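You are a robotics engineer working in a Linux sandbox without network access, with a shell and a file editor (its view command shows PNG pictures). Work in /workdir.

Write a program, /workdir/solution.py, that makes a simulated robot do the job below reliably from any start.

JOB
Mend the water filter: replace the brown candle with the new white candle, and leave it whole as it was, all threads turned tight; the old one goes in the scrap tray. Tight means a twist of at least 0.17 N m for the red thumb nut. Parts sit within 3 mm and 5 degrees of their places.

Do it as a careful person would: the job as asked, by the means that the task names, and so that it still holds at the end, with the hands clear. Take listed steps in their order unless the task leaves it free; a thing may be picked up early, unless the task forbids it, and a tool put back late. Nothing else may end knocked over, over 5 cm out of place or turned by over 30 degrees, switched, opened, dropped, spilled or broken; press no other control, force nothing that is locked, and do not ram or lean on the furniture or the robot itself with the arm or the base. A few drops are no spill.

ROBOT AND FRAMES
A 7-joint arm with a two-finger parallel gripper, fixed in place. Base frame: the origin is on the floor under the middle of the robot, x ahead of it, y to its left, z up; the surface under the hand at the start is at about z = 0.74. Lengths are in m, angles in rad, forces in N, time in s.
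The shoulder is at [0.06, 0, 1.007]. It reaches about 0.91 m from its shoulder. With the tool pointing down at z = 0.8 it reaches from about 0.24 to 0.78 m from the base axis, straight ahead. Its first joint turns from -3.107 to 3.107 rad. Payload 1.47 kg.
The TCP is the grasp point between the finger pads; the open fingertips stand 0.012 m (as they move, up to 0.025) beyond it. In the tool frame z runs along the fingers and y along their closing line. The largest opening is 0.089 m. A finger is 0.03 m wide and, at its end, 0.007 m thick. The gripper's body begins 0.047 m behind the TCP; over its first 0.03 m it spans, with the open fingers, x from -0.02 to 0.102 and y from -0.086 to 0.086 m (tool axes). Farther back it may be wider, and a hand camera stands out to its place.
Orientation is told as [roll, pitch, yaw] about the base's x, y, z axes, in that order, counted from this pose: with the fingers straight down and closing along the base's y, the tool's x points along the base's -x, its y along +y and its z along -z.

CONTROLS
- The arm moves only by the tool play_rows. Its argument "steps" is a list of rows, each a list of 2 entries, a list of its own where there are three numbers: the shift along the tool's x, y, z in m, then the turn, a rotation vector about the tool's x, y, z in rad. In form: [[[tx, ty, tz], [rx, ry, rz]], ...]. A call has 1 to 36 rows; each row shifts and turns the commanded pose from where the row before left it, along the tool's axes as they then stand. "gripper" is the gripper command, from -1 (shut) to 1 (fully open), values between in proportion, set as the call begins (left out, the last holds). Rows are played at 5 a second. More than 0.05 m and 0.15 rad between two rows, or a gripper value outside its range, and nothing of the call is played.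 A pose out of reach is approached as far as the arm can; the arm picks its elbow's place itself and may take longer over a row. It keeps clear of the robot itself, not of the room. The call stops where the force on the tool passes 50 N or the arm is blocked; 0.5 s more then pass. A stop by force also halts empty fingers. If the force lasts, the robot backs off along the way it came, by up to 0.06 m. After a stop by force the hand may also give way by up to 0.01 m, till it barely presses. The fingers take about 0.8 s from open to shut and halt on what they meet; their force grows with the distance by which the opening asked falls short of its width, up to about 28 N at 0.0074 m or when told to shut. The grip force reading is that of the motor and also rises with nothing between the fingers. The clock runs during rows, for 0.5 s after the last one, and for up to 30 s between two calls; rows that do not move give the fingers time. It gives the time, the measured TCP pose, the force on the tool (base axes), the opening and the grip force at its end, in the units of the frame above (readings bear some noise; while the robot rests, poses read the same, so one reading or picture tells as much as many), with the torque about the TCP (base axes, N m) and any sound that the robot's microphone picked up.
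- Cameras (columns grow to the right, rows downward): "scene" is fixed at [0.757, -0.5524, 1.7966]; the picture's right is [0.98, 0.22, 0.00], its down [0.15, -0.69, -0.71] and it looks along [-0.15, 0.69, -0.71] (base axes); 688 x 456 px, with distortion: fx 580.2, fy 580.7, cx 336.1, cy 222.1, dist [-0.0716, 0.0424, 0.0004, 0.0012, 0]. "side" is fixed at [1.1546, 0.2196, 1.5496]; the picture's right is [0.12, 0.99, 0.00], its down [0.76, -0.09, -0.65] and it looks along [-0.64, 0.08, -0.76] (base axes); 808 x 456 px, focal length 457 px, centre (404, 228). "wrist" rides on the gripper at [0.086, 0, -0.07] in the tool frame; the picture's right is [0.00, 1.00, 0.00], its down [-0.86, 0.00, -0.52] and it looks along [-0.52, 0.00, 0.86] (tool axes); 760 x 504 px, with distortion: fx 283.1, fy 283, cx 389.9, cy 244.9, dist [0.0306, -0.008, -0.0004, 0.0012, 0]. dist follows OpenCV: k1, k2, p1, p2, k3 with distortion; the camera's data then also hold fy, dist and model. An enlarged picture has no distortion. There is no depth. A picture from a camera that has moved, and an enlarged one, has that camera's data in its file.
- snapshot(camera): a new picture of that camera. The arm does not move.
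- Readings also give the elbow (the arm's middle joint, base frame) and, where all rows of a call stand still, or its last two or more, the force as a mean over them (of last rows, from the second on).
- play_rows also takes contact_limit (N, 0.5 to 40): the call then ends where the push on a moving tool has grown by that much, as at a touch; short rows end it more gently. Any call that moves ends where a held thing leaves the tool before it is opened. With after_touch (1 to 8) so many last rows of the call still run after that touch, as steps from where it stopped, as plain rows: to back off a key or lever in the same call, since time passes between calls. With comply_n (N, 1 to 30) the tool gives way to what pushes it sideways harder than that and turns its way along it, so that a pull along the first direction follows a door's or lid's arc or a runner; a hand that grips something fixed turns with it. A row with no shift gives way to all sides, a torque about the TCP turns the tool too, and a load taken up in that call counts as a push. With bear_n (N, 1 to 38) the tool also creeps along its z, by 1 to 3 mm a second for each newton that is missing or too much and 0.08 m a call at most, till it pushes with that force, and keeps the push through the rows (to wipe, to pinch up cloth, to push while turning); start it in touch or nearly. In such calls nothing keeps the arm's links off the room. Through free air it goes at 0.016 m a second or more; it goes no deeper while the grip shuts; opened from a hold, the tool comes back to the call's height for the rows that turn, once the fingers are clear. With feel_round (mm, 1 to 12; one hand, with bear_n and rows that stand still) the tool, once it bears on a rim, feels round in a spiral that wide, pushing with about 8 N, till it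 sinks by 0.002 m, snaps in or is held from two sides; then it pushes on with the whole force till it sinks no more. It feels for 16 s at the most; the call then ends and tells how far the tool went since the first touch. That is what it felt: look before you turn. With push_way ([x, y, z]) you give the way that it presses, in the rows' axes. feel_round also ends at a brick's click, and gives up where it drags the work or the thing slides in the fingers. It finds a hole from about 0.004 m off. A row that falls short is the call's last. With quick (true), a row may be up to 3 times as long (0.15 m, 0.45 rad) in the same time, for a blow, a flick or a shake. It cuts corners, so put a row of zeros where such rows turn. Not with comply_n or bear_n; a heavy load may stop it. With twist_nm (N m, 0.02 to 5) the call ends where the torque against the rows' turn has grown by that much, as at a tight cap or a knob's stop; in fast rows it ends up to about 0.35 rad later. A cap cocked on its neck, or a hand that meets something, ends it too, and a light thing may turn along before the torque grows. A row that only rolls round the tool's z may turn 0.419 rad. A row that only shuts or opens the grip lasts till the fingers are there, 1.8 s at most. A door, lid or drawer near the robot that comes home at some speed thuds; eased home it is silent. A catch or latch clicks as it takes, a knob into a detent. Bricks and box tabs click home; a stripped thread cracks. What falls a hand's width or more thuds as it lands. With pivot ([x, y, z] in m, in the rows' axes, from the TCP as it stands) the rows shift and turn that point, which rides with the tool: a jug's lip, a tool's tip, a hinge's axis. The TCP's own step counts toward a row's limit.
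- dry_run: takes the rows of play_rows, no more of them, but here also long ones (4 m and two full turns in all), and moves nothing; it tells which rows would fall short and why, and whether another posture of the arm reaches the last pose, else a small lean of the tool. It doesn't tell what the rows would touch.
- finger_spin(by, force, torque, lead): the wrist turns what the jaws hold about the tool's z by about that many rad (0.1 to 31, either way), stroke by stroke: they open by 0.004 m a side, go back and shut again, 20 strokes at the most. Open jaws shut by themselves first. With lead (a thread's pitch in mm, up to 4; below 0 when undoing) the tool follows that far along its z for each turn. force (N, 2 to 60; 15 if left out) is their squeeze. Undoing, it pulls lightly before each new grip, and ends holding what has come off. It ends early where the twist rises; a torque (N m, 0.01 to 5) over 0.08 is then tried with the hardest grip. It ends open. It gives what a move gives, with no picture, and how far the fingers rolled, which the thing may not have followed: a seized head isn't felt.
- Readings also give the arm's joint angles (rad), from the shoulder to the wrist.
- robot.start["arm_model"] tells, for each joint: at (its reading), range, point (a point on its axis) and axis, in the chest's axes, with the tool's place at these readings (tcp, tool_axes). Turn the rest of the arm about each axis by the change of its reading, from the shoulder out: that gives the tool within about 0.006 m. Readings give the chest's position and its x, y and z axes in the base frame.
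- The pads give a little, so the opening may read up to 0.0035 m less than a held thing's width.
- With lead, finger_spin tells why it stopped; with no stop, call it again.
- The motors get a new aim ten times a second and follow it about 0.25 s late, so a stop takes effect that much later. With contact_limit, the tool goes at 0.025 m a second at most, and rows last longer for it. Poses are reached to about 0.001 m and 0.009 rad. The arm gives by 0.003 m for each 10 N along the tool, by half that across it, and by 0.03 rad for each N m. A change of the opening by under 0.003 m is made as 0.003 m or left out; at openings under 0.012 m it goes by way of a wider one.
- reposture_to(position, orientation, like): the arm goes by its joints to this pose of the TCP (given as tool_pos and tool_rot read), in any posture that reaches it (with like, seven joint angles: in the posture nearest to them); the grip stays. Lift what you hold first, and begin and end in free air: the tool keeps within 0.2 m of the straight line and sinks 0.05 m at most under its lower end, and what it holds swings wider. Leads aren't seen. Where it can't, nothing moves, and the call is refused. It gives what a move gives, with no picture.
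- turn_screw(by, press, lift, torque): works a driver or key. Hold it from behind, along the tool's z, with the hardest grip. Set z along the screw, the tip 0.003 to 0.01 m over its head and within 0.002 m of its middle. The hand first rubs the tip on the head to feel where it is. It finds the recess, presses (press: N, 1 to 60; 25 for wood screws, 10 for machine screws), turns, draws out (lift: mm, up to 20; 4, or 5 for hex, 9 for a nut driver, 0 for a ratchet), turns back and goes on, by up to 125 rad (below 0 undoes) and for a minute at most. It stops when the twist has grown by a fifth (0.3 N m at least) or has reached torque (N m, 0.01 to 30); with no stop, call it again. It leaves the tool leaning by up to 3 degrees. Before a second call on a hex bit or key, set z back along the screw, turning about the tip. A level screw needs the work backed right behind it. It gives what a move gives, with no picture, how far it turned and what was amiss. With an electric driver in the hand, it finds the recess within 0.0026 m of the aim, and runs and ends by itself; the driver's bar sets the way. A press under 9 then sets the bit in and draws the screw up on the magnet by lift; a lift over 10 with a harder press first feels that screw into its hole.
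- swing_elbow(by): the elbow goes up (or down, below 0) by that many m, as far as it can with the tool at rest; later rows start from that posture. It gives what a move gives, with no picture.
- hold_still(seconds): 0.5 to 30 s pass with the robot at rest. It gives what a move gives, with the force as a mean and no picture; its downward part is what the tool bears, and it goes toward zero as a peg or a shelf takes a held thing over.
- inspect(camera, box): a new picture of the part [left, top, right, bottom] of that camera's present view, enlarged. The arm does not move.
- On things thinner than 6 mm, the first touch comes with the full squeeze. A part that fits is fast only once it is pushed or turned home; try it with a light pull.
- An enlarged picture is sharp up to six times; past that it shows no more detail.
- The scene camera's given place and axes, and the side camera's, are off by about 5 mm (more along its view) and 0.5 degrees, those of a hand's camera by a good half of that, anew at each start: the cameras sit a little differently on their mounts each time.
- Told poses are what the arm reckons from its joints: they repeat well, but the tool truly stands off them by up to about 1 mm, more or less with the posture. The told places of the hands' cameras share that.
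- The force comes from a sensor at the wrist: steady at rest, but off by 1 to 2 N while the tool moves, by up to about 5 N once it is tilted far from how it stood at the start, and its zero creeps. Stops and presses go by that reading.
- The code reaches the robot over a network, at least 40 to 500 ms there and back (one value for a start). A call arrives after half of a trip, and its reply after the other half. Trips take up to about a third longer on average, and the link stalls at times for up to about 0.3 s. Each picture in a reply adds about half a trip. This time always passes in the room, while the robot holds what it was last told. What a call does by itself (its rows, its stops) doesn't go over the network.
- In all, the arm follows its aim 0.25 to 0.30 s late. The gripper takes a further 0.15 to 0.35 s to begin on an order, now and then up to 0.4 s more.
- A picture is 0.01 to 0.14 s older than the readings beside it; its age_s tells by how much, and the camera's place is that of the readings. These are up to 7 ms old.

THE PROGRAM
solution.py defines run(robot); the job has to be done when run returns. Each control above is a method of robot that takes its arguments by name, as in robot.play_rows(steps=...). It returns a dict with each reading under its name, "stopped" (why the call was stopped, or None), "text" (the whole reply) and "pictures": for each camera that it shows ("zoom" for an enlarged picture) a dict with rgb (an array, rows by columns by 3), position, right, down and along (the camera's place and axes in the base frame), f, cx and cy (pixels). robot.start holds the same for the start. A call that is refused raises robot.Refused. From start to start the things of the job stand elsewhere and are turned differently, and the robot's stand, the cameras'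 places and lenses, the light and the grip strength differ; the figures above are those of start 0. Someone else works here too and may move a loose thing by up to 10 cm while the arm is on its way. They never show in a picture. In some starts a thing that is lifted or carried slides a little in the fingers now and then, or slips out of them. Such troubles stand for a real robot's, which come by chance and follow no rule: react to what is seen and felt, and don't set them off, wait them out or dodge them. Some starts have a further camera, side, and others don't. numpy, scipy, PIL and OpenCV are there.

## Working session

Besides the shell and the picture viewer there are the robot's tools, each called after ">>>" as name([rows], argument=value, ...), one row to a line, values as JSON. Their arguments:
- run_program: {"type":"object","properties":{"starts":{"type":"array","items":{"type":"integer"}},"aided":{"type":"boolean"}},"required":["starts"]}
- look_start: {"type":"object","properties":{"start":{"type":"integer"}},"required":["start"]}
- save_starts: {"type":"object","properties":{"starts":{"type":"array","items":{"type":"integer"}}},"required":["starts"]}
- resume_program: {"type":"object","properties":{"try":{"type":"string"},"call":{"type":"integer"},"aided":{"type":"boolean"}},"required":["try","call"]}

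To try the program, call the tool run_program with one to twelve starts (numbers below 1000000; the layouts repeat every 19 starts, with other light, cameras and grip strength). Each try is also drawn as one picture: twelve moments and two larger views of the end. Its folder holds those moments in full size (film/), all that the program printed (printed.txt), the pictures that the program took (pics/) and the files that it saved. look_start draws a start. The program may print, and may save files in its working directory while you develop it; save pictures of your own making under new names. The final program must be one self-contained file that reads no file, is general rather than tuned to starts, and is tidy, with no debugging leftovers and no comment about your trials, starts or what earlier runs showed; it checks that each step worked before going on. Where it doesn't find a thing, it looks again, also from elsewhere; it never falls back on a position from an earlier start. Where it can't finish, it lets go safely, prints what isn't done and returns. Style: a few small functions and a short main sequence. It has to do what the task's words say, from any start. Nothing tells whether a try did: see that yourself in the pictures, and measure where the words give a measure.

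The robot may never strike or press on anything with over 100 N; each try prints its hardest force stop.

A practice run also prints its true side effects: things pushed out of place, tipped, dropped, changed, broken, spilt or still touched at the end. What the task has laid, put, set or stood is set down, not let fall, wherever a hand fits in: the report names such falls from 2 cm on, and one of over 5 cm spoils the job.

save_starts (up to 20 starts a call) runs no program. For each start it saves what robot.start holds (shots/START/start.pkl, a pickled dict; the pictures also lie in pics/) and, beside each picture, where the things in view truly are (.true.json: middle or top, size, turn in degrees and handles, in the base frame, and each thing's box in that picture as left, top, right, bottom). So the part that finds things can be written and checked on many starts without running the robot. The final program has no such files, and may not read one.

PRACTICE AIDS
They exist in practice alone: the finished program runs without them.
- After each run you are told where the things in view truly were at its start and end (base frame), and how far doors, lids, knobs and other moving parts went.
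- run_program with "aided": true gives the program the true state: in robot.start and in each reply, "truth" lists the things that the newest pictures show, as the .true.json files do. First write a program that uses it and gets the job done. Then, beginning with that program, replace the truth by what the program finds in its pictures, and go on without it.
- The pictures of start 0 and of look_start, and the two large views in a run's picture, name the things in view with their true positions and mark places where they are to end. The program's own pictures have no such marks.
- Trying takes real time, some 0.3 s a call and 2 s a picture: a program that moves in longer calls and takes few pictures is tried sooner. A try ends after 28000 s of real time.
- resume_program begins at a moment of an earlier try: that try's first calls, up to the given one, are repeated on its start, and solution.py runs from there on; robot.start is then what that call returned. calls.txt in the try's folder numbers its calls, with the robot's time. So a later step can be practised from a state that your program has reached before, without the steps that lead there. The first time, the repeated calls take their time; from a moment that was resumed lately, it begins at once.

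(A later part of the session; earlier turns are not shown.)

```bash
cd /workdir; python3 -c "
import pickle,json,glob
for i in range(19):
    s=pickle.load(open(f'shots/{i}/start.pkl','rb'))
    print(i,s['tool_pos'],s['tool_rot'],list(s['pictures']), s.get('chest_position'))
    seen={}
    for f in sorted(glob.glob(f'shots/{i}/pics/*.true.json')):
        t=json.load(open(f))
        t=t if isinstance(t,list) else t.get('things',t)
        for o in t:
            k=json.dumps({a:b for a,b in o.items() if a!='box'})
            seen.setdefault(k,[]).append(f.split('_')[-1][:5])
    for k,v in seen.items(): print('   ',k,v)
"
```

```text
0 [0.2867, 0.3196, 1.0847] [0.0, 0.0, 0.0] ['scene', 'wrist', 'side'] None
    {"name": "filter base", "centre": [0.61, 0.288, 0.814], "size": [0.15, 0.151, 0.148], "yaw": -49.0, "tilt": 0, "foot_top_z": [0.74, 0.888]} ['scene', 'side.', 'wrist']
    {"name": "white candle", "centre": [0.502, 0.402, 0.78], "size": [0.036, 0.036, 0.08], "yaw": -48.0, "tilt": 0, "foot_top_z": [0.74, 0.82]} ['scene', 'side.', 'wrist']
    {"name": "filter housing", "centre": [0.616, 0.293, 0.821], "size": [0.12, 0.056, 0.103], "yaw": -49.0, "tilt": 0, "foot_top_z": [0.77, 0.873]} ['scene', 'side.', 'wrist']
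    {"name": "red thumb nut", "centre": [0.586, 0.328, 0.88], "size": [0.024, 0.024, 0.015], "yaw": -49.0, "tilt": 0, "foot_top_z": [0.873, 0.888]} ['scene', 'side.', 'wrist']
    {"name": "red thumb nut", "centre": [0.646, 0.258, 0.88], "size": [0.024, 0.024, 0.015], "yaw": -49.0, "tilt": 0, "foot_top_z": [0.873, 0.888]} ['scene', 'side.', 'wrist']
    {"name": "brown candle", "centre": [0.616, 0.293, 0.81], "size": [0.036, 0.036, 0.08], "yaw": -49.0, "tilt": 0, "foot_top_z": [0.77, 0.85]} ['scene', 'side.', 'wrist']
    {"name": "scrap tray", "top": [0.789, 0.212, 0.744], "size": [0.104, 0.114], "yaw": -29.0} ['scene', 'side.', 'wrist']
    {"name": "milk powder sachet", "centre": [0.536, 0.212, 0.748], "size": [0.068, 0.07, 0.017], "yaw": -50.0, "tilt": 0, "foot_top_z": [0.74, 0.757]} ['scene', 'side.', 'wrist']
1 [0.4008, -0.123, 1.0682] [0.0, 0.002, 0.0] ['scene', 'wrist', 'side'] None
    {"name": "filter base", "centre": [0.566, 0.185, 0.814], "size": [0.15, 0.151, 0.148], "yaw": -42.0, "tilt": 0, "foot_top_z": [0.74, 0.888]} ['scene', 'side.', 'wrist']
    {"name": "white candle", "centre": [0.488, 0.342, 0.78], "size": [0.036, 0.036, 0.08], "yaw": -69.0, "tilt": 0, "foot_top_z": [0.74, 0.82]} ['scene', 'side.', 'wrist']
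    {"name": "filter housing", "centre": [0.572, 0.191, 0.821], "size": [0.12, 0.056, 0.103], "yaw": -42.0, "tilt": 0, "foot_top_z": [0.77, 0.873]} ['scene', 'side.', 'wrist']
    {"name": "red thumb nut", "centre": [0.537, 0.222, 0.88], "size": [0.024, 0.024, 0.015], "yaw": -42.0, "tilt": 0, "foot_top_z": [0.873, 0.888]} ['scene', 'side.', 'wrist']
    {"name": "red thumb nut", "centre": [0.606, 0.16, 0.88], "size": [0.024, 0.024, 0.015], "yaw": -42.0, "tilt": 0, "foot_top_z": [0.873, 0.888]} ['scene', 'side.', 'wrist']
    {"name": "brown candle", "centre": [0.572, 0.191, 0.81], "size": [0.036, 0.036, 0.08], "yaw": -42.0, "tilt": 0, "foot_top_z": [0.77, 0.85]} ['scene', 'side.', 'wrist']
    {"name": "scrap tray", "top": [0.748, 0.057, 0.744], "size": [0.104, 0.114], "yaw": -22.0} ['scene', 'side.', 'wrist']
    {"name": "milk powder sachet", "centre": [0.503, 0.1, 0.748], "size": [0.068, 0.07, 0.017], "yaw": -42.0, "tilt": 0, "foot_top_z": [0.74, 0.757]} ['scene', 'side.', 'wrist']
2 [0.357, 0.1019, 1.1113] [0.0, -0.002, 0.0] ['scene', 'wrist', 'side'] None
    {"name": "filter base", "centre": [0.615, 0.326, 0.814], "size": [0.15, 0.151, 0.148], "yaw": -45.0, "tilt": 0, "foot_top_z": [0.74, 0.888]} ['scene', 'side.', 'wrist']
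    {"name": "white candle", "centre": [0.477, 0.384, 0.78], "size": [0.036, 0.036, 0.08], "yaw": -47.0, "tilt": 0, "foot_top_z": [0.74, 0.82]} ['scene', 'side.', 'wrist']
    {"name": "filter housing", "centre": [0.621, 0.331, 0.821], "size": [0.12, 0.056, 0.103], "yaw": -45.0, "tilt": 0, "foot_top_z": [0.77, 0.873]} ['scene', 'side.', 'wrist']
    {"name": "red thumb nut", "centre": [0.588, 0.364, 0.88], "size": [0.024, 0.024, 0.015], "yaw": -45.0, "tilt": 0, "foot_top_z": [0.873, 0.888]} ['scene', 'side.', 'wrist']
    {"name": "red thumb nut", "centre": [0.653, 0.299, 0.88], "size": [0.024, 0.024, 0.015], "yaw": -45.0, "tilt": 0, "foot_top_z": [0.873, 0.888]} ['scene', 'side.', 'wrist']
    {"name": "brown candle", "centre": [0.621, 0.331, 0.81], "size": [0.036, 0.036, 0.08], "yaw": -45.0, "tilt": 0, "foot_top_z": [0.77, 0.85]} ['scene', 'side.', 'wrist']
    {"name": "scrap tray", "top": [0.727, 0.224, 0.744], "size": [0.104, 0.114], "yaw": -44.0} ['scene', 'side.', 'wrist']
    {"name": "milk powder sachet", "centre": [0.513, 0.244, 0.748], "size": [0.068, 0.07, 0.017], "yaw": -57.0, "tilt": 0, "foot_top_z": [0.74, 0.757]} ['scene', 'side.', 'wrist']
3 [0.4144, -0.0936, 1.1273] [0.0, 0.0, 0.0] ['scene', 'wrist', 'side'] None
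    {"name": "filter base", "centre": [0.575, 0.161, 0.814], "size": [0.15, 0.151, 0.148], "yaw": -45.0, "tilt": 0, "foot_top_z": [0.74, 0.888]} ['scene', 'side.', 'wrist']
    {"name": "white candle", "centre": [0.469, 0.345, 0.78], "size": [0.036, 0.036, 0.08], "yaw": -18.0, "tilt": 0, "foot_top_z": [0.74, 0.82]} ['scene', 'side.', 'wrist']
    {"name": "filter housing", "centre": [0.581, 0.167, 0.821], "size": [0.12, 0.056, 0.103], "yaw": -45.0, "tilt": 0, "foot_top_z": [0.77, 0.873]} ['scene', 'side.', 'wrist']
    {"name": "red thumb nut", "centre": [0.549, 0.199, 0.88], "size": [0.024, 0.024, 0.015], "yaw": -45.0, "tilt": 0, "foot_top_z": [0.873, 0.888]} ['scene', 'side.', 'wrist']
    {"name": "red thumb nut", "centre": [0.613, 0.134, 0.88], "size": [0.024, 0.024, 0.015], "yaw": -45.0, "tilt": 0, "foot_top_z": [0.873, 0.888]} ['scene', 'side.', 'wrist']
    {"name": "brown candle", "centre": [0.581, 0.167, 0.81], "size": [0.036, 0.036, 0.08], "yaw": -45.0, "tilt": 0, "foot_top_z": [0.77, 0.85]} ['scene', 'side.', 'wrist']
    {"name": "scrap tray", "top": [0.742, 0.034, 0.744], "size": [0.104, 0.114], "yaw": -44.0} ['scene', 'side.', 'wrist']
    {"name": "milk powder sachet", "centre": [0.507, 0.08, 0.748], "size": [0.068, 0.07, 0.017], "yaw": -46.0, "tilt": 0, "foot_top_z": [0.74, 0.757]} ['scene', 'side.', 'wrist']
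4 [0.1474, 0.3775, 1.1511] [0.0, 0.0, 0.002] ['scene', 'wrist', 'side'] None
    {"name": "filter base", "centre": [0.465, 0.294, 0.814], "size": [0.15, 0.151, 0.148], "yaw": -41.0, "tilt": 0, "foot_top_z": [0.74, 0.888]} ['scene', 'side.', 'wrist']
    {"name": "white candle", "centre": [0.375, 0.466, 0.78], "size": [0.036, 0.036, 0.08], "yaw": -22.0, "tilt": 0, "foot_top_z": [0.74, 0.82]} ['scene', 'side.', 'wrist']
    {"name": "filter housing", "centre": [0.47, 0.299, 0.821], "size": [0.12, 0.056, 0.103], "yaw": -41.0, "tilt": 0, "foot_top_z": [0.77, 0.873]} ['scene', 'side.', 'wrist']
    {"name": "red thumb nut", "centre": [0.435, 0.33, 0.88], "size": [0.024, 0.024, 0.015], "yaw": -41.0, "tilt": 0, "foot_top_z": [0.873, 0.888]} ['scene', 'side.', 'wrist']
    {"name": "red thumb nut", "centre": [0.504, 0.269, 0.88], "size": [0.024, 0.024, 0.015], "yaw": -41.0, "tilt": 0, "foot_top_z": [0.873, 0.888]} ['scene', 'side.', 'wrist']
    {"name": "brown candle", "centre": [0.47, 0.299, 0.81], "size": [0.036, 0.036, 0.08], "yaw": -41.0, "tilt": 0, "foot_top_z": [0.77, 0.85]} ['scene', 'side.', 'wrist']
    {"name": "scrap tray", "top": [0.667, 0.252, 0.744], "size": [0.104, 0.114], "yaw": -30.0} ['scene', 'side.', 'wrist']
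5 [0.3513, 0.3586, 1.0612] [0.0, 0.002, 0.0] ['scene', 'wrist', 'side'] None
    {"name": "filter base", "centre": [0.529, 0.314, 0.814], "size": [0.15, 0.151, 0.148], "yaw": -37.0, "tilt": 0, "foot_top_z": [0.74, 0.888]} ['scene', 'side.', 'wrist']
    {"name": "white candle", "centre": [0.382, 0.466, 0.78], "size": [0.036, 0.036, 0.08], "yaw": -55.0, "tilt": 0, "foot_top_z": [0.74, 0.82]} ['scene', 'side.', 'wrist']
    {"name": "filter housing", "centre": [0.534, 0.32, 0.821], "size": [0.12, 0.056, 0.103], "yaw": -37.0, "tilt": 0, "foot_top_z": [0.77, 0.873]} ['scene', 'side.', 'wrist']
    {"name": "red thumb nut", "centre": [0.497, 0.347, 0.88], "size": [0.024, 0.024, 0.015], "yaw": -37.0, "tilt": 0, "foot_top_z": [0.873, 0.888]} ['scene', 'side.', 'wrist']
    {"name": "red thumb nut", "centre": [0.571, 0.292, 0.88], "size": [0.024, 0.024, 0.015], "yaw": -37.0, "tilt": 0, "foot_top_z": [0.873, 0.888]} ['scene', 'side.', 'wrist']
    {"name": "brown candle", "centre": [0.534, 0.32, 0.81], "size": [0.036, 0.036, 0.08], "yaw": -37.0, "tilt": 0, "foot_top_z": [0.77, 0.85]} ['scene', 'side.', 'wrist']
    {"name": "scrap tray", "top": [0.657, 0.215, 0.744], "size": [0.104, 0.114], "yaw": -45.0} ['scene', 'side.', 'wrist']
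    {"name": "milk powder sachet", "centre": [0.474, 0.223, 0.748], "size": [0.068, 0.07, 0.017], "yaw": -37.0, "tilt": 0, "foot_top_z": [0.74, 0.757]} ['scene', 'side.', 'wrist']
    {"name": "water filter leaflet", "centre": [0.455, 0.659, 0.883], "size": [0.42, 0.145, 0.287], "yaw": -44.0, "tilt": 0, "foot_top_z": [0.74, 1.027]} ['scene', 'side.', 'wrist']
6 [0.4503, -0.0924, 1.1242] [0.0, 0.0, 0.0] ['scene', 'wrist', 'side'] None
    {"name": "filter base", "centre": [0.463, -0.245, 0.814], "size": [0.15, 0.151, 0.148], "yaw": -84.0, "tilt": 0, "foot_top_z": [0.74, 0.888]} ['scene', 'side.', 'wrist']
    {"name": "white candle", "centre": [0.488, -0.047, 0.78], "size": [0.036, 0.036, 0.08], "yaw": -84.0, "tilt": 0, "foot_top_z": [0.74, 0.82]} ['scene', 'side.', 'wrist']
    {"name": "filter housing", "centre": [0.47, -0.244, 0.821], "size": [0.12, 0.056, 0.103], "yaw": -84.0, "tilt": 0, "foot_top_z": [0.77, 0.873]} ['scene', 'side.', 'wrist']
    {"name": "red thumb nut", "centre": [0.466, -0.198, 0.88], "size": [0.024, 0.024, 0.015], "yaw": -84.0, "tilt": 0, "foot_top_z": [0.873, 0.888]} ['scene', 'side.', 'wrist']
    {"name": "red thumb nut", "centre": [0.475, -0.29, 0.88], "size": [0.024, 0.024, 0.015], "yaw": -84.0, "tilt": 0, "foot_top_z": [0.873, 0.888]} ['scene', 'side.', 'wrist']
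    {"name": "brown candle", "centre": [0.47, -0.244, 0.81], "size": [0.036, 0.036, 0.08], "yaw": -84.0, "tilt": 0, "foot_top_z": [0.77, 0.85]} ['scene', 'side.', 'wrist']
    {"name": "scrap tray", "top": [0.486, -0.418, 0.744], "size": [0.104, 0.114], "yaw": -79.0} ['scene', 'side.', 'wrist']
    {"name": "water filter leaflet", "centre": [0.653, 0.013, 0.883], "size": [0.42, 0.145, 0.287], "yaw": -85.0, "tilt": 0, "foot_top_z": [0.74, 1.027]} ['scene', 'side.', 'wrist']
    {"name": "milk powder sachet", "centre": [0.358, -0.265, 0.748], "size": [0.068, 0.07, 0.017], "yaw": -85.0, "tilt": 0, "foot_top_z": [0.74, 0.757]} ['scene', 'side.', 'wrist']
    {"name": "locking tongue", "centre": [0.865, -0.203, 1.017], "handles": [[0.843, -0.201, 1.021]], "moves": "turns", "axis": [1.0, 0.0, 0.0], "pivot": [0.865, -0.203, 1.003], "now": -6.0, "shut_open": [0.0, 60.0]} ['scene', 'side.', 'wrist']
    {"name": "can of kidney beans", "centre": [0.787, -0.289, 0.908], "size": [0.075, 0.075, 0.11], "yaw": 20.0, "tilt": 0, "foot_top_z": [0.853, 0.963]} ['scene', 'side.', 'wrist']
7 [0.4756, 0.2428, 1.0922] [0.002, 0.0, 0.0] ['scene', 'wrist', 'side'] None
    {"name": "filter base", "centre": [0.434, 0.272, 0.814], "size": [0.15, 0.151, 0.148], "yaw": -59.0, "tilt": 0, "foot_top_z": [0.74, 0.888]} ['scene', 'side.', 'wrist']
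    {"name": "white candle", "centre": [0.365, 0.391, 0.78], "size": [0.036, 0.036, 0.08], "yaw": -44.0, "tilt": 0, "foot_top_z": [0.74, 0.82]} ['scene', 'side.', 'wrist']
    {"name": "filter housing", "centre": [0.44, 0.276, 0.821], "size": [0.12, 0.056, 0.103], "yaw": -59.0, "tilt": 0, "foot_top_z": [0.77, 0.873]} ['scene', 'side.', 'wrist']
    {"name": "red thumb nut", "centre": [0.417, 0.315, 0.88], "size": [0.024, 0.024, 0.015], "yaw": -59.0, "tilt": 0, "foot_top_z": [0.873, 0.888]} ['scene', 'side.', 'wrist']
    {"name": "red thumb nut", "centre": [0.464, 0.236, 0.88], "size": [0.024, 0.024, 0.015], "yaw": -59.0, "tilt": 0, "foot_top_z": [0.873, 0.888]} ['scene', 'side.', 'wrist']
    {"name": "brown candle", "centre": [0.44, 0.276, 0.81], "size": [0.036, 0.036, 0.08], "yaw": -59.0, "tilt": 0, "foot_top_z": [0.77, 0.85]} ['scene', 'side.', 'wrist']
    {"name": "scrap tray", "top": [0.573, 0.157, 0.744], "size": [0.104, 0.114], "yaw": -50.0} ['scene', 'side.', 'wrist']
    {"name": "milk powder sachet", "centre": [0.348, 0.209, 0.748], "size": [0.068, 0.07, 0.017], "yaw": -59.0, "tilt": 0, "foot_top_z": [0.74, 0.757]} ['scene', 'side.', 'wrist']
    {"name": "scrap tray", "centre": [0.573, 0.157, 0.751], "size": [0.11, 0.12, 0.022], "yaw": -50.0, "tilt": 0, "foot_top_z": [0.74, 0.762]} ['scene', 'side.', 'wrist']
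    {"name": "locking tongue", "centre": [0.72, 0.575, 1.017], "handles": [[0.703, 0.561, 1.021]], "moves": "turns", "axis": [0.71, 0.71, 0.0], "pivot": [0.72, 0.575, 1.003], "now": -6.0, "shut_open": [0.0, 60.0]} ['scene', 'side.', 'wrist']
    {"name": "locking tab", "centre": [0.728, 0.567, 1.001], "handles": [[0.708, 0.549, 1.001]], "moves": "turns", "axis": [0.71, 0.71, 0.0], "pivot": [0.737, 0.558, 1.003], "now": -0.0, "shut_open": [0.0, 90.0]} ['scene', 'side.', 'wrist']
    {"name": "water filter leaflet", "centre": [0.42, 0.59, 0.883], "size": [0.42, 0.145, 0.287], "yaw": -49.0, "tilt": 0, "foot_top_z": [0.74, 1.027]} ['scene', 'side.', 'wrist']
    {"name": "cardboard box lid", "centre": [0.884, 0.4, 1.029], "handles": [[0.819, 0.264, 1.03]], "moves": "turns", "axis": [0.71, 0.71, 0.0], "pivot": [0.84, 0.452, 1.03], "now": 179.5, "shut_open": [0.0, 180.0]} ['scene', 'side.', 'wrist']
8 [0.1654, 0.4868, 1.0791] [0.0, -0.001, 0.002] ['scene', 'wrist', 'side'] None
    {"name": "filter base", "centre": [0.562, 0.274, 0.814], "size": [0.15, 0.151, 0.148], "yaw": -39.0, "tilt": 0, "foot_top_z": [0.74, 0.888]} ['scene', 'side.', 'wrist']
    {"name": "white candle", "centre": [0.464, 0.39, 0.78], "size": [0.036, 0.036, 0.08], "yaw": -21.0, "tilt": 0, "foot_top_z": [0.74, 0.82]} ['scene', 'side.', 'wrist']
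    {"name": "filter housing", "centre": [0.567, 0.28, 0.821], "size": [0.12, 0.056, 0.103], "yaw": -39.0, "tilt": 0, "foot_top_z": [0.77, 0.873]} ['scene', 'side.', 'wrist']
    {"name": "red thumb nut", "centre": [0.531, 0.309, 0.88], "size": [0.024, 0.024, 0.015], "yaw": -39.0, "tilt": 0, "foot_top_z": [0.873, 0.888]} ['scene', 'side.', 'wrist']
    {"name": "red thumb nut", "centre": [0.602, 0.251, 0.88], "size": [0.024, 0.024, 0.015], "yaw": -39.0, "tilt": 0, "foot_top_z": [0.873, 0.888]} ['scene', 'side.', 'wrist']
    {"name": "brown candle", "centre": [0.567, 0.28, 0.81], "size": [0.036, 0.036, 0.08], "yaw": -39.0, "tilt": 0, "foot_top_z": [0.77, 0.85]} ['scene', 'side.', 'wrist']
    {"name": "scrap tray", "top": [0.692, 0.13, 0.744], "size": [0.104, 0.114], "yaw": -42.0} ['scene', 'side.', 'wrist']
    {"name": "lamp shade", "centre": [0.362, 0.807, 0.979], "handles": [[0.343, 0.817, 1.007]], "moves": "turns", "axis": [0.71, 0.71, 0.0], "pivot": [0.322, 0.828, 0.986], "now": 0.0, "shut_open": [-50.0, 40.0]} ['scene', 'side.', 'wrist']
    {"name": "lamp gooseneck", "centre": [0.3, 0.841, 0.967], "moves": "turns", "axis": [0.0, 0.0, 1.0], "pivot": [0.278, 0.853, 0.948], "now": -0.0, "shut_open": [-70.0, 70.0]} ['scene', 'side.', 'wrist']
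    {"name": "lamp neck", "centre": [0.252, 0.871, 0.913], "moves": "turns", "axis": [0.71, 0.71, 0.0], "pivot": [0.237, 0.883, 0.875], "now": 0.2, "shut_open": [-35.0, 30.0]} ['scene', 'side.', 'wrist']
9 [0.3821, 0.1561, 1.0649] [0.0, 0.0, 0.0] ['scene', 'wrist', 'side'] None
< truncated lines 93-98 >
....036, 0.036, 0.08], "yaw": -43.0, "tilt": 0, "foot_top_z": [0.77, 0.85]} ['scene', 'side.', 'wrist']
    {"name": "scrap tray", "top": [0.625, 0.178, 0.744], "size": [0.104, 0.114], "yaw": -56.0} ['scene', 'side.', 'wrist']
    {"name": "milk powder sachet", "centre": [0.473, 0.243, 0.748], "size": [0.068, 0.07, 0.017], "yaw": -43.0, "tilt": 0, "foot_top_z": [0.74, 0.757]} ['scene', 'side.', 'wrist']
    {"name": "scrap tray", "centre": [0.625, 0.178, 0.751], "size": [0.11, 0.12, 0.022], "yaw": -56.0, "tilt": 0, "foot_top_z": [0.74, 0.762]} ['scene', 'side.', 'wrist']
10 [0.2322, 0.3448, 1.0812] [0.0, 0.0, 0.0] ['scene', 'wrist', 'side'] None
    {"name": "filter base", "centre": [0.536, 0.382, 0.814], "size": [0.15, 0.151, 0.148], "yaw": -60.0, "tilt": 0, "foot_top_z": [0.74, 0.888]} ['scene', 'side.', 'wrist']
    {"name": "white candle", "centre": [0.467, 0.538, 0.78], "size": [0.036, 0.036, 0.08], "yaw": -9.0, "tilt": 0, "foot_top_z": [0.74, 0.82]} ['scene', 'side.', 'wrist']
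    {"name": "filter housing", "centre": [0.543, 0.386, 0.821], "size": [0.12, 0.056, 0.103], "yaw": -60.0, "tilt": 0, "foot_top_z": [0.77, 0.873]} ['scene', 'side.', 'wrist']
    {"name": "red thumb nut", "centre": [0.52, 0.426, 0.88], "size": [0.024, 0.024, 0.015], "yaw": -60.0, "tilt": 0, "foot_top_z": [0.873, 0.888]} ['scene', 'side.', 'wrist']
    {"name": "red thumb nut", "centre": [0.566, 0.346, 0.88], "size": [0.024, 0.024, 0.015], "yaw": -60.0, "tilt": 0, "foot_top_z": [0.873, 0.888]} ['scene', 'side.', 'wrist']
    {"name": "brown candle", "centre": [0.543, 0.386, 0.81], "size": [0.036, 0.036, 0.08], "yaw": -60.0, "tilt": 0, "foot_top_z": [0.77, 0.85]} ['scene', 'side.', 'wrist']
    {"name": "scrap tray", "top": [0.722, 0.241, 0.744], "size": [0.104, 0.114], "yaw": -62.0} ['scene', 'side.', 'wrist']
    {"name": "milk powder sachet", "centre": [0.45, 0.321, 0.748], "size": [0.068, 0.07, 0.017], "yaw": -60.0, "tilt": 0, "foot_top_z": [0.74, 0.757]} ['scene', 'side.', 'wrist']
11 [0.4392, -0.0031, 1.1449] [0.0, 0.0, 0.002] ['scene', 'wrist', 'side'] None
    {"name": "filter base", "centre": [0.461, 0.27, 0.814], "size": [0.15, 0.151, 0.148], "yaw": -37.0, "tilt": 0, "foot_top_z": [0.74, 0.888]} ['scene', 'side.', 'wrist']
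    {"name": "white candle", "centre": [0.383, 0.372, 0.78], "size": [0.036, 0.036, 0.08], "yaw": -37.0, "tilt": 0, "foot_top_z": [0.74, 0.82]} ['scene', 'side.', 'wrist']
    {"name": "filter housing", "centre": [0.466, 0.276, 0.821], "size": [0.12, 0.056, 0.103], "yaw": -37.0, "tilt": 0, "foot_top_z": [0.77, 0.873]} ['scene', 'side.', 'wrist']
    {"name": "red thumb nut", "centre": [0.429, 0.304, 0.88], "size": [0.024, 0.024, 0.015], "yaw": -37.0, "tilt": 0, "foot_top_z": [0.873, 0.888]} ['scene', 'side.', 'wrist']
    {"name": "red thumb nut", "centre": [0.502, 0.249, 0.88], "size": [0.024, 0.024, 0.015], "yaw": -37.0, "tilt": 0, "foot_top_z": [0.873, 0.888]} ['scene', 'side.', 'wrist']
    {"name": "brown candle", "centre": [0.466, 0.276, 0.81], "size": [0.036, 0.036, 0.08], "yaw": -37.0, "tilt": 0, "foot_top_z": [0.77, 0.85]} ['scene', 'side.', 'wrist']
    {"name": "scrap tray", "top": [0.648, 0.164, 0.744], "size": [0.104, 0.114], "yaw": -37.0} ['scene', 'side.', 'wrist']
    {"name": "milk powder sachet", "centre": [0.405, 0.18, 0.748], "size": [0.068, 0.07, 0.017], "yaw": -37.0, "tilt": 0, "foot_top_z": [0.74, 0.757]} ['scene', 'side.', 'wrist']
12 [0.2511, 0.2928, 1.0967] [0.0, 0.004, 0.002] ['scene', 'wrist', 'side'] None
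    {"name": "filter base", "centre": [0.565, 0.181, 0.814], "size": [0.15, 0.151, 0.148], "yaw": -12.0, "tilt": 0, "foot_top_z": [0.74, 0.888]} ['scene', 'side.', 'wrist']
    {"name": "white candle", "centre": [0.488, 0.309, 0.78], "size": [0.036, 0.036, 0.08], "yaw": -21.0, "tilt": 0, "foot_top_z": [0.74, 0.82]} ['scene', 'side.', 'wrist']
    {"name": "filter housing", "centre": [0.567, 0.189, 0.821], "size": [0.12, 0.056, 0.103], "yaw": -12.0, "tilt": 0, "foot_top_z": [0.77, 0.873]} ['scene', 'side.', 'wrist']
    {"name": "red thumb nut", "centre": [0.522, 0.199, 0.88], "size": [0.024, 0.024, 0.015], "yaw": -12.0, "tilt": 0, "foot_top_z": [0.873, 0.888]} ['scene', 'side.', 'wrist']
    {"name": "red thumb nut", "centre": [0.612, 0.179, 0.88], "size": [0.024, 0.024, 0.015], "yaw": -12.0, "tilt": 0, "foot_top_z": [0.873, 0.888]} ['scene', 'side.', 'wrist']
    {"name": "brown candle", "centre": [0.567, 0.189, 0.81], "size": [0.036, 0.036, 0.08], "yaw": -12.0, "tilt": 0, "foot_top_z": [0.77, 0.85]} ['scene', 'side.', 'wrist']
    {"name": "scrap tray", "top": [0.782, 0.084, 0.744], "size": [0.104, 0.114], "yaw": -33.0} ['scene', 'side.', 'wrist']
    {"name": "water filter leaflet", "centre": [0.558, 0.513, 0.883], "size": [0.42, 0.145, 0.287], "yaw": -42.0, "tilt": 0, "foot_top_z": [0.74, 1.027]} ['scene', 'side.', 'wrist']
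13 [0.4755, 0.2444, 1.0928] [0.002, -0.002, 0.002] ['scene', 'wrist', 'side'] None
    {"name": "filter base", "centre": [0.476, 0.314, 0.814], "size": [0.15, 0.151, 0.148], "yaw": -22.0, "tilt": 0, "foot_top_z": [0.74, 0.888]} ['scene', 'side.', 'wrist']
    {"name": "white candle", "centre": [0.397, 0.442, 0.78], "size": [0.036, 0.036, 0.08], "yaw": -13.0, "tilt": 0, "foot_top_z": [0.74, 0.82]} ['scene', 'side.', 'wrist']
    {"name": "filter housing", "centre": [0.479, 0.321, 0.821], "size": [0.12, 0.056, 0.103], "yaw": -22.0, "tilt": 0, "foot_top_z": [0.77, 0.873]} ['scene', 'side.', 'wrist']
    {"name": "red thumb nut", "centre": [0.436, 0.338, 0.88], "size": [0.024, 0.024, 0.015], "yaw": -22.0, "tilt": 0, "foot_top_z": [0.873, 0.888]} ['scene', 'side.', 'wrist']
    {"name": "red thumb nut", "centre": [0.522, 0.304, 0.88], "size": [0.024, 0.024, 0.015], "yaw": -22.0, "tilt": 0, "foot_top_z": [0.873, 0.888]} ['scene', 'side.', 'wrist']
    {"name": "brown candle", "centre": [0.479, 0.321, 0.81], "size": [0.036, 0.036, 0.08], "yaw": -22.0, "tilt": 0, "foot_top_z": [0.77, 0.85]} ['scene', 'side.', 'wrist']
    {"name": "scrap tray", "top": [0.625, 0.171, 0.744], "size": [0.104, 0.114], "yaw": -18.0} ['scene', 'side.', 'wrist']
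    {"name": "milk powder sachet", "centre": [0.446, 0.212, 0.748], "size": [0.068, 0.07, 0.017], "yaw": -22.0, "tilt": 0, "foot_top_z": [0.74, 0.757]} ['scene', 'side.', 'wrist']
    {"name": "scrap tray", "centre": [0.625, 0.171, 0.751], "size": [0.11, 0.12, 0.022], "yaw": -18.0, "tilt": 0, "foot_top_z": [0.74, 0.762]} ['scene', 'side.', 'wrist']
    {"name": "water filter leaflet", "centre": [0.462, 0.612, 0.883], "size": [0.42, 0.145, 0.287], "yaw": -44.0, "tilt": 0, "foot_top_z": [0.74, 1.027]} ['scene', 'side.', 'wrist']
14 [0.1881, 0.3514, 1.0687] [0.0, 0.0, 0.002] ['scene', 'wrist', 'side'] None
    {"name": "filter base", "centre": [0.675, 0.259, 0.814], "size": [0.15, 0.151, 0.148], "yaw": -57.0, "tilt": 0, "foot_top_z": [0.74, 0.888]} ['scene', 'side.', 'wrist']
    {"name": "white candle", "centre": [0.553, 0.415, 0.78], "size": [0.036, 0.036, 0.08], "yaw": -60.0, "tilt": 0, "foot_top_z": [0.74, 0.82]} ['scene', 'side.', 'wrist']
    {"name": "filter housing", "centre": [0.682, 0.263, 0.821], "size": [0.12, 0.056, 0.103], "yaw": -57.0, "tilt": 0, "foot_top_z": [0.77, 0.873]} ['scene', 'side.', 'wrist']
    {"name": "red thumb nut", "centre": [0.656, 0.302, 0.88], "size": [0.024, 0.024, 0.015], "yaw": -57.0, "tilt": 0, "foot_top_z": [0.873, 0.888]} ['scene', 'side.', 'wrist']
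    {"name": "red thumb nut", "centre": [0.707, 0.225, 0.88], "size": [0.024, 0.024, 0.015], "yaw": -57.0, "tilt": 0, "foot_top_z": [0.873, 0.888]} ['scene', 'side.', 'wrist']
    {"name": "brown candle", "centre": [0.682, 0.263, 0.81], "size": [0.036, 0.036, 0.08], "yaw": -57.0, "tilt": 0, "foot_top_z": [0.77, 0.85]} ['scene', 'side.', 'wrist']
    {"name": "scrap tray", "top": [0.821, 0.159, 0.744], "size": [0.104, 0.114], "yaw": -31.0} ['scene', 'side.', 'wrist']
15 [0.3075, 0.4256, 1.1317] [0.0, -0.002, 0.002] ['scene', 'wrist', 'side'] None
    {"name": "filter base", "centre": [0.528, 0.283, 0.814], "size": [0.15, 0.151, 0.148], "yaw": -70.0, "tilt": 0, "foot_top_z": [0.74, 0.888]} ['scene', 'side.', 'wrist']
    {"name": "white candle", "centre": [0.404, 0.42, 0.78], "size": [0.036, 0.036, 0.08], "yaw": -17.0, "tilt": 0, "foot_top_z": [0.74, 0.82]} ['scene', 'side.', 'wrist']
    {"name": "filter housing", "centre": [0.535, 0.286, 0.821], "size": [0.12, 0.056, 0.103], "yaw": -70.0, "tilt": 0, "foot_top_z": [0.77, 0.873]} ['scene', 'side.', 'wrist']
    {"name": "red thumb nut", "centre": [0.519, 0.329, 0.88], "size": [0.024, 0.024, 0.015], "yaw": -70.0, "tilt": 0, "foot_top_z": [0.873, 0.888]} ['scene', 'side.', 'wrist']
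    {"name": "red thumb nut", "centre": [0.551, 0.242, 0.88], "size": [0.024, 0.024, 0.015], "yaw": -70.0, "tilt": 0, "foot_top_z": [0.873, 0.888]} ['scene', 'side.', 'wrist']
    {"name": "brown candle", "centre": [0.535, 0.286, 0.81], "size": [0.036, 0.036, 0.08], "yaw": -70.0, "tilt": 0, "foot_top_z": [0.77, 0.85]} ['scene', 'side.', 'wrist']
    {"name": "scrap tray", "top": [0.651, 0.133, 0.744], "size": [0.104, 0.114], "yaw": -55.0} ['scene', 'side.', 'wrist']
    {"name": "water filter leaflet", "centre": [0.508, 0.589, 0.883], "size": [0.42, 0.145, 0.287], "yaw": -47.0, "tilt": 0, "foot_top_z": [0.74, 1.027]} ['scene', 'side.', 'wrist']
    {"name": "lamp shade", "centre": [0.292, 0.807, 0.979], "handles": [[0.272, 0.817, 1.007]], "moves": "turns", "axis": [0.71, 0.71, 0.0], "pivot": [0.252, 0.828, 0.986], "now": 0.0, "shut_open": [-50.0, 40.0]} ['scene', 'side.', 'wrist']
    {"name": "milk powder sachet", "centre": [0.432, 0.237, 0.748], "size": [0.068, 0.07, 0.017], "yaw": -70.0, "tilt": 0, "foot_top_z": [0.74, 0.757]} ['scene', 'side.', 'wrist']
16 [0.436, 0.3085, 1.0553] [0.0, 0.0, 0.0] ['scene', 'wrist', 'side'] None
    {"name": "filter base", "centre": [0.579, 0.288, 0.814], "size": [0.15, 0.151, 0.148], "yaw": -46.0, "tilt": 0, "foot_top_z": [0.74, 0.888]} ['scene', 'side.', 'wrist']
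    {"name": "white candle", "centre": [0.501, 0.396, 0.78], "size": [0.036, 0.036, 0.08], "yaw": -18.0, "tilt": 0, "foot_top_z": [0.74, 0.82]} ['scene', 'side.', 'wrist']
    {"name": "filter housing", "centre": [0.584, 0.293, 0.821], "size": [0.12, 0.056, 0.103], "yaw": -46.0, "tilt": 0, "foot_top_z": [0.77, 0.873]} ['scene', 'side.', 'wrist']
    {"name": "red thumb nut", "centre": [0.553, 0.326, 0.88], "size": [0.024, 0.024, 0.015], "yaw": -46.0, "tilt": 0, "foot_top_z": [0.873, 0.888]} ['scene', 'side.', 'wrist']
    {"name": "red thumb nut", "centre": [0.616, 0.26, 0.88], "size": [0.024, 0.024, 0.015], "yaw": -46.0, "tilt": 0, "foot_top_z": [0.873, 0.888]} ['scene', 'side.', 'wrist']
    {"name": "brown candle", "centre": [0.584, 0.293, 0.81], "size": [0.036, 0.036, 0.08], "yaw": -46.0, "tilt": 0, "foot_top_z": [0.77, 0.85]} ['scene', 'side.', 'wrist']
    {"name": "scrap tray", "top": [0.713, 0.191, 0.744], "size": [0.104, 0.114], "yaw": 145.0} ['scene', 'side.', 'wrist']
    {"name": "water filter leaflet", "centre": [0.55, 0.553, 0.883], "size": [0.42, 0.145, 0.287], "yaw": -45.0, "tilt": 0, "foot_top_z": [0.74, 1.027]} ['scene', 'side.', 'wrist']
    {"name": "milk powder sachet", "centre": [0.513, 0.173, 0.748], "size": [0.068, 0.07, 0.017], "yaw": -58.0, "tilt": 0, "foot_top_z": [0.74, 0.757]} ['scene', 'side.', 'wrist']
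    {"name": "scrap tray", "centre": [0.713, 0.191, 0.751], "size": [0.11, 0.12, 0.022], "yaw": 145.0, "tilt": 0, "foot_top_z": [0.74, 0.762]} ['scene', 'side.', 'wrist']
    {"name": "can of kidney beans", "centre": [0.832, 0.423, 0.908], "size": [0.075, 0.075, 0.11], "yaw": 65.0, "tilt": 0, "foot_top_z": [0.853, 0.963]} ['scene', 'side.', 'wrist']
17 [0.4376, -0.044, 1.1521] [0.0, 0.0, 0.0] ['scene', 'wrist', 'side'] None
    {"name": "filter base", "centre": [0.59, 0.209, 0.814], "size": [0.15, 0.151, 0.148], "yaw": -47.0, "tilt": 0, "foot_top_z": [0.74, 0.888]} ['scene', 'side.', 'wrist']
    {"name": "white candle", "centre": [0.46, 0.294, 0.78], "size": [0.036, 0.036, 0.08], "yaw": -55.0, "tilt": 0, "foot_top_z": [0.74, 0.82]} ['scene', 'side.', 'wrist']
    {"name": "filter housing", "centre": [0.595, 0.215, 0.821], "size": [0.12, 0.056, 0.103], "yaw": -47.0, "tilt": 0, "foot_top_z": [0.77, 0.873]} ['scene', 'side.', 'wrist']
    {"name": "red thumb nut", "centre": [0.564, 0.248, 0.88], "size": [0.024, 0.024, 0.015], "yaw": -47.0, "tilt": 0, "foot_top_z": [0.873, 0.888]} ['scene', 'side.', 'wrist']
    {"name": "red thumb nut", "centre": [0.627, 0.181, 0.88], "size": [0.024, 0.024, 0.015], "yaw": -47.0, "tilt": 0, "foot_top_z": [0.873, 0.888]} ['scene', 'side.', 'wrist']
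    {"name": "brown candle", "centre": [0.595, 0.215, 0.81], "size": [0.036, 0.036, 0.08], "yaw": -47.0, "tilt": 0, "foot_top_z": [0.77, 0.85]} ['scene', 'side.', 'wrist']
    {"name": "scrap tray", "top": [0.771, 0.102, 0.744], "size": [0.104, 0.114], "yaw": -29.0} ['scene', 'side.', 'wrist']
    {"name": "milk powder sachet", "centre": [0.513, 0.103, 0.748], "size": [0.068, 0.07, 0.017], "yaw": -57.0, "tilt": 0, "foot_top_z": [0.74, 0.757]} ['scene', 'side.', 'wrist']
18 [0.326, 0.387, 1.0921] [0.0, 0.0, 0.002] ['scene', 'wrist', 'side'] None
    {"name": "filter base", "centre": [0.588, 0.297, 0.814], "size": [0.15, 0.151, 0.148], "yaw": -35.0, "tilt": 0, "foot_top_z": [0.74, 0.888]} ['scene', 'side.', 'wrist']
    {"name": "white candle", "centre": [0.506, 0.43, 0.78], "size": [0.036, 0.036, 0.08], "yaw": -36.0, "tilt": 0, "foot_top_z": [0.74, 0.82]} ['scene', 'side.', 'wrist']
    {"name": "filter housing", "centre": [0.592, 0.303, 0.821], "size": [0.12, 0.056, 0.103], "yaw": -35.0, "tilt": 0, "foot_top_z": [0.77, 0.873]} ['scene', 'side.', 'wrist']
    {"name": "red thumb nut", "centre": [0.554, 0.33, 0.88], "size": [0.024, 0.024, 0.015], "yaw": -35.0, "tilt": 0, "foot_top_z": [0.873, 0.888]} ['scene', 'side.', 'wrist']
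    {"name": "red thumb nut", "centre": [0.63, 0.277, 0.88], "size": [0.024, 0.024, 0.015], "yaw": -35.0, "tilt": 0, "foot_top_z": [0.873, 0.888]} ['scene', 'side.', 'wrist']
    {"name": "brown candle", "centre": [0.592, 0.303, 0.81], "size": [0.036, 0.036, 0.08], "yaw": -35.0, "tilt": 0, "foot_top_z": [0.77, 0.85]} ['scene', 'side.', 'wrist']
    {"name": "scrap tray", "top": [0.803, 0.18, 0.744], "size": [0.104, 0.114], "yaw": -32.0} ['scene', 'side.', 'wrist']
    {"name": "water filter leaflet", "centre": [0.565, 0.571, 0.883], "size": [0.42, 0.145, 0.287], "yaw": -45.0, "tilt": 0, "foot_top_z": [0.74, 1.027]} ['scene', 'side.', 'wrist']
    {"name": "lamp shade", "centre": [0.362, 0.807, 0.979], "handles": [[0.343, 0.817, 1.007]], "moves": "turns", "axis": [0.71, 0.71, 0.0], "pivot": [0.322, 0.828, 0.986], "now": 0.0, "shut_open": [-50.0, 40.0]} ['scene', 'side.', 'wrist']
    {"name": "milk powder sachet", "centre": [0.535, 0.205, 0.748], "size": [0.068, 0.07, 0.017], "yaw": -36.0, "tilt": 0, "foot_top_z": [0.74, 0.757]} ['scene', 'side.', 'wrist']
```

```bash
cd /workdir; mkdir -p w; cat > w/mont.py <<'E'
import sys
from PIL import Image, ImageDraw
def mont(files,out,cols,scale=1.0,labels=None):
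    ims=[Image.open(f).convert('RGB') if isinstance(f,str) else Image.fromarray(f) for f in files]
    ims=[i.resize((int(i.width*scale),int(i.height*scale)),Image.LANCZOS) for i in ims]
    w=max(i.width for i in ims);h=max(i.height for i in ims)
    rows=(len(ims)+cols-1)//cols
    M=Image.new('RGB',(w*cols,h*rows))
    for k,i in enumerate(ims):
        M.paste(i,((k%cols)*w,(k//cols)*h))
        lab=labels[k] if labels else (files[k][-34:] if isinstance(files[k],str) else str(k))
        ImageDraw.Draw(M).text(((k%cols)*w+3,(k//cols)*h+3),lab,fill=(255,255,0))
    M.save(out)
if __name__=='__main__':
    mont(sys.argv[4:],sys.argv[1],int(sys.argv[2]),float(sys.argv[3]))
E
python3 w/mont.py w/m1.png 3 0.85 shots/{0..8}/pics/000_scene.png; python3 w/mont.py w/m2.png 3 0.85 shots/{9..18}/pics/000_scene.png
```

```text
(no output)
```

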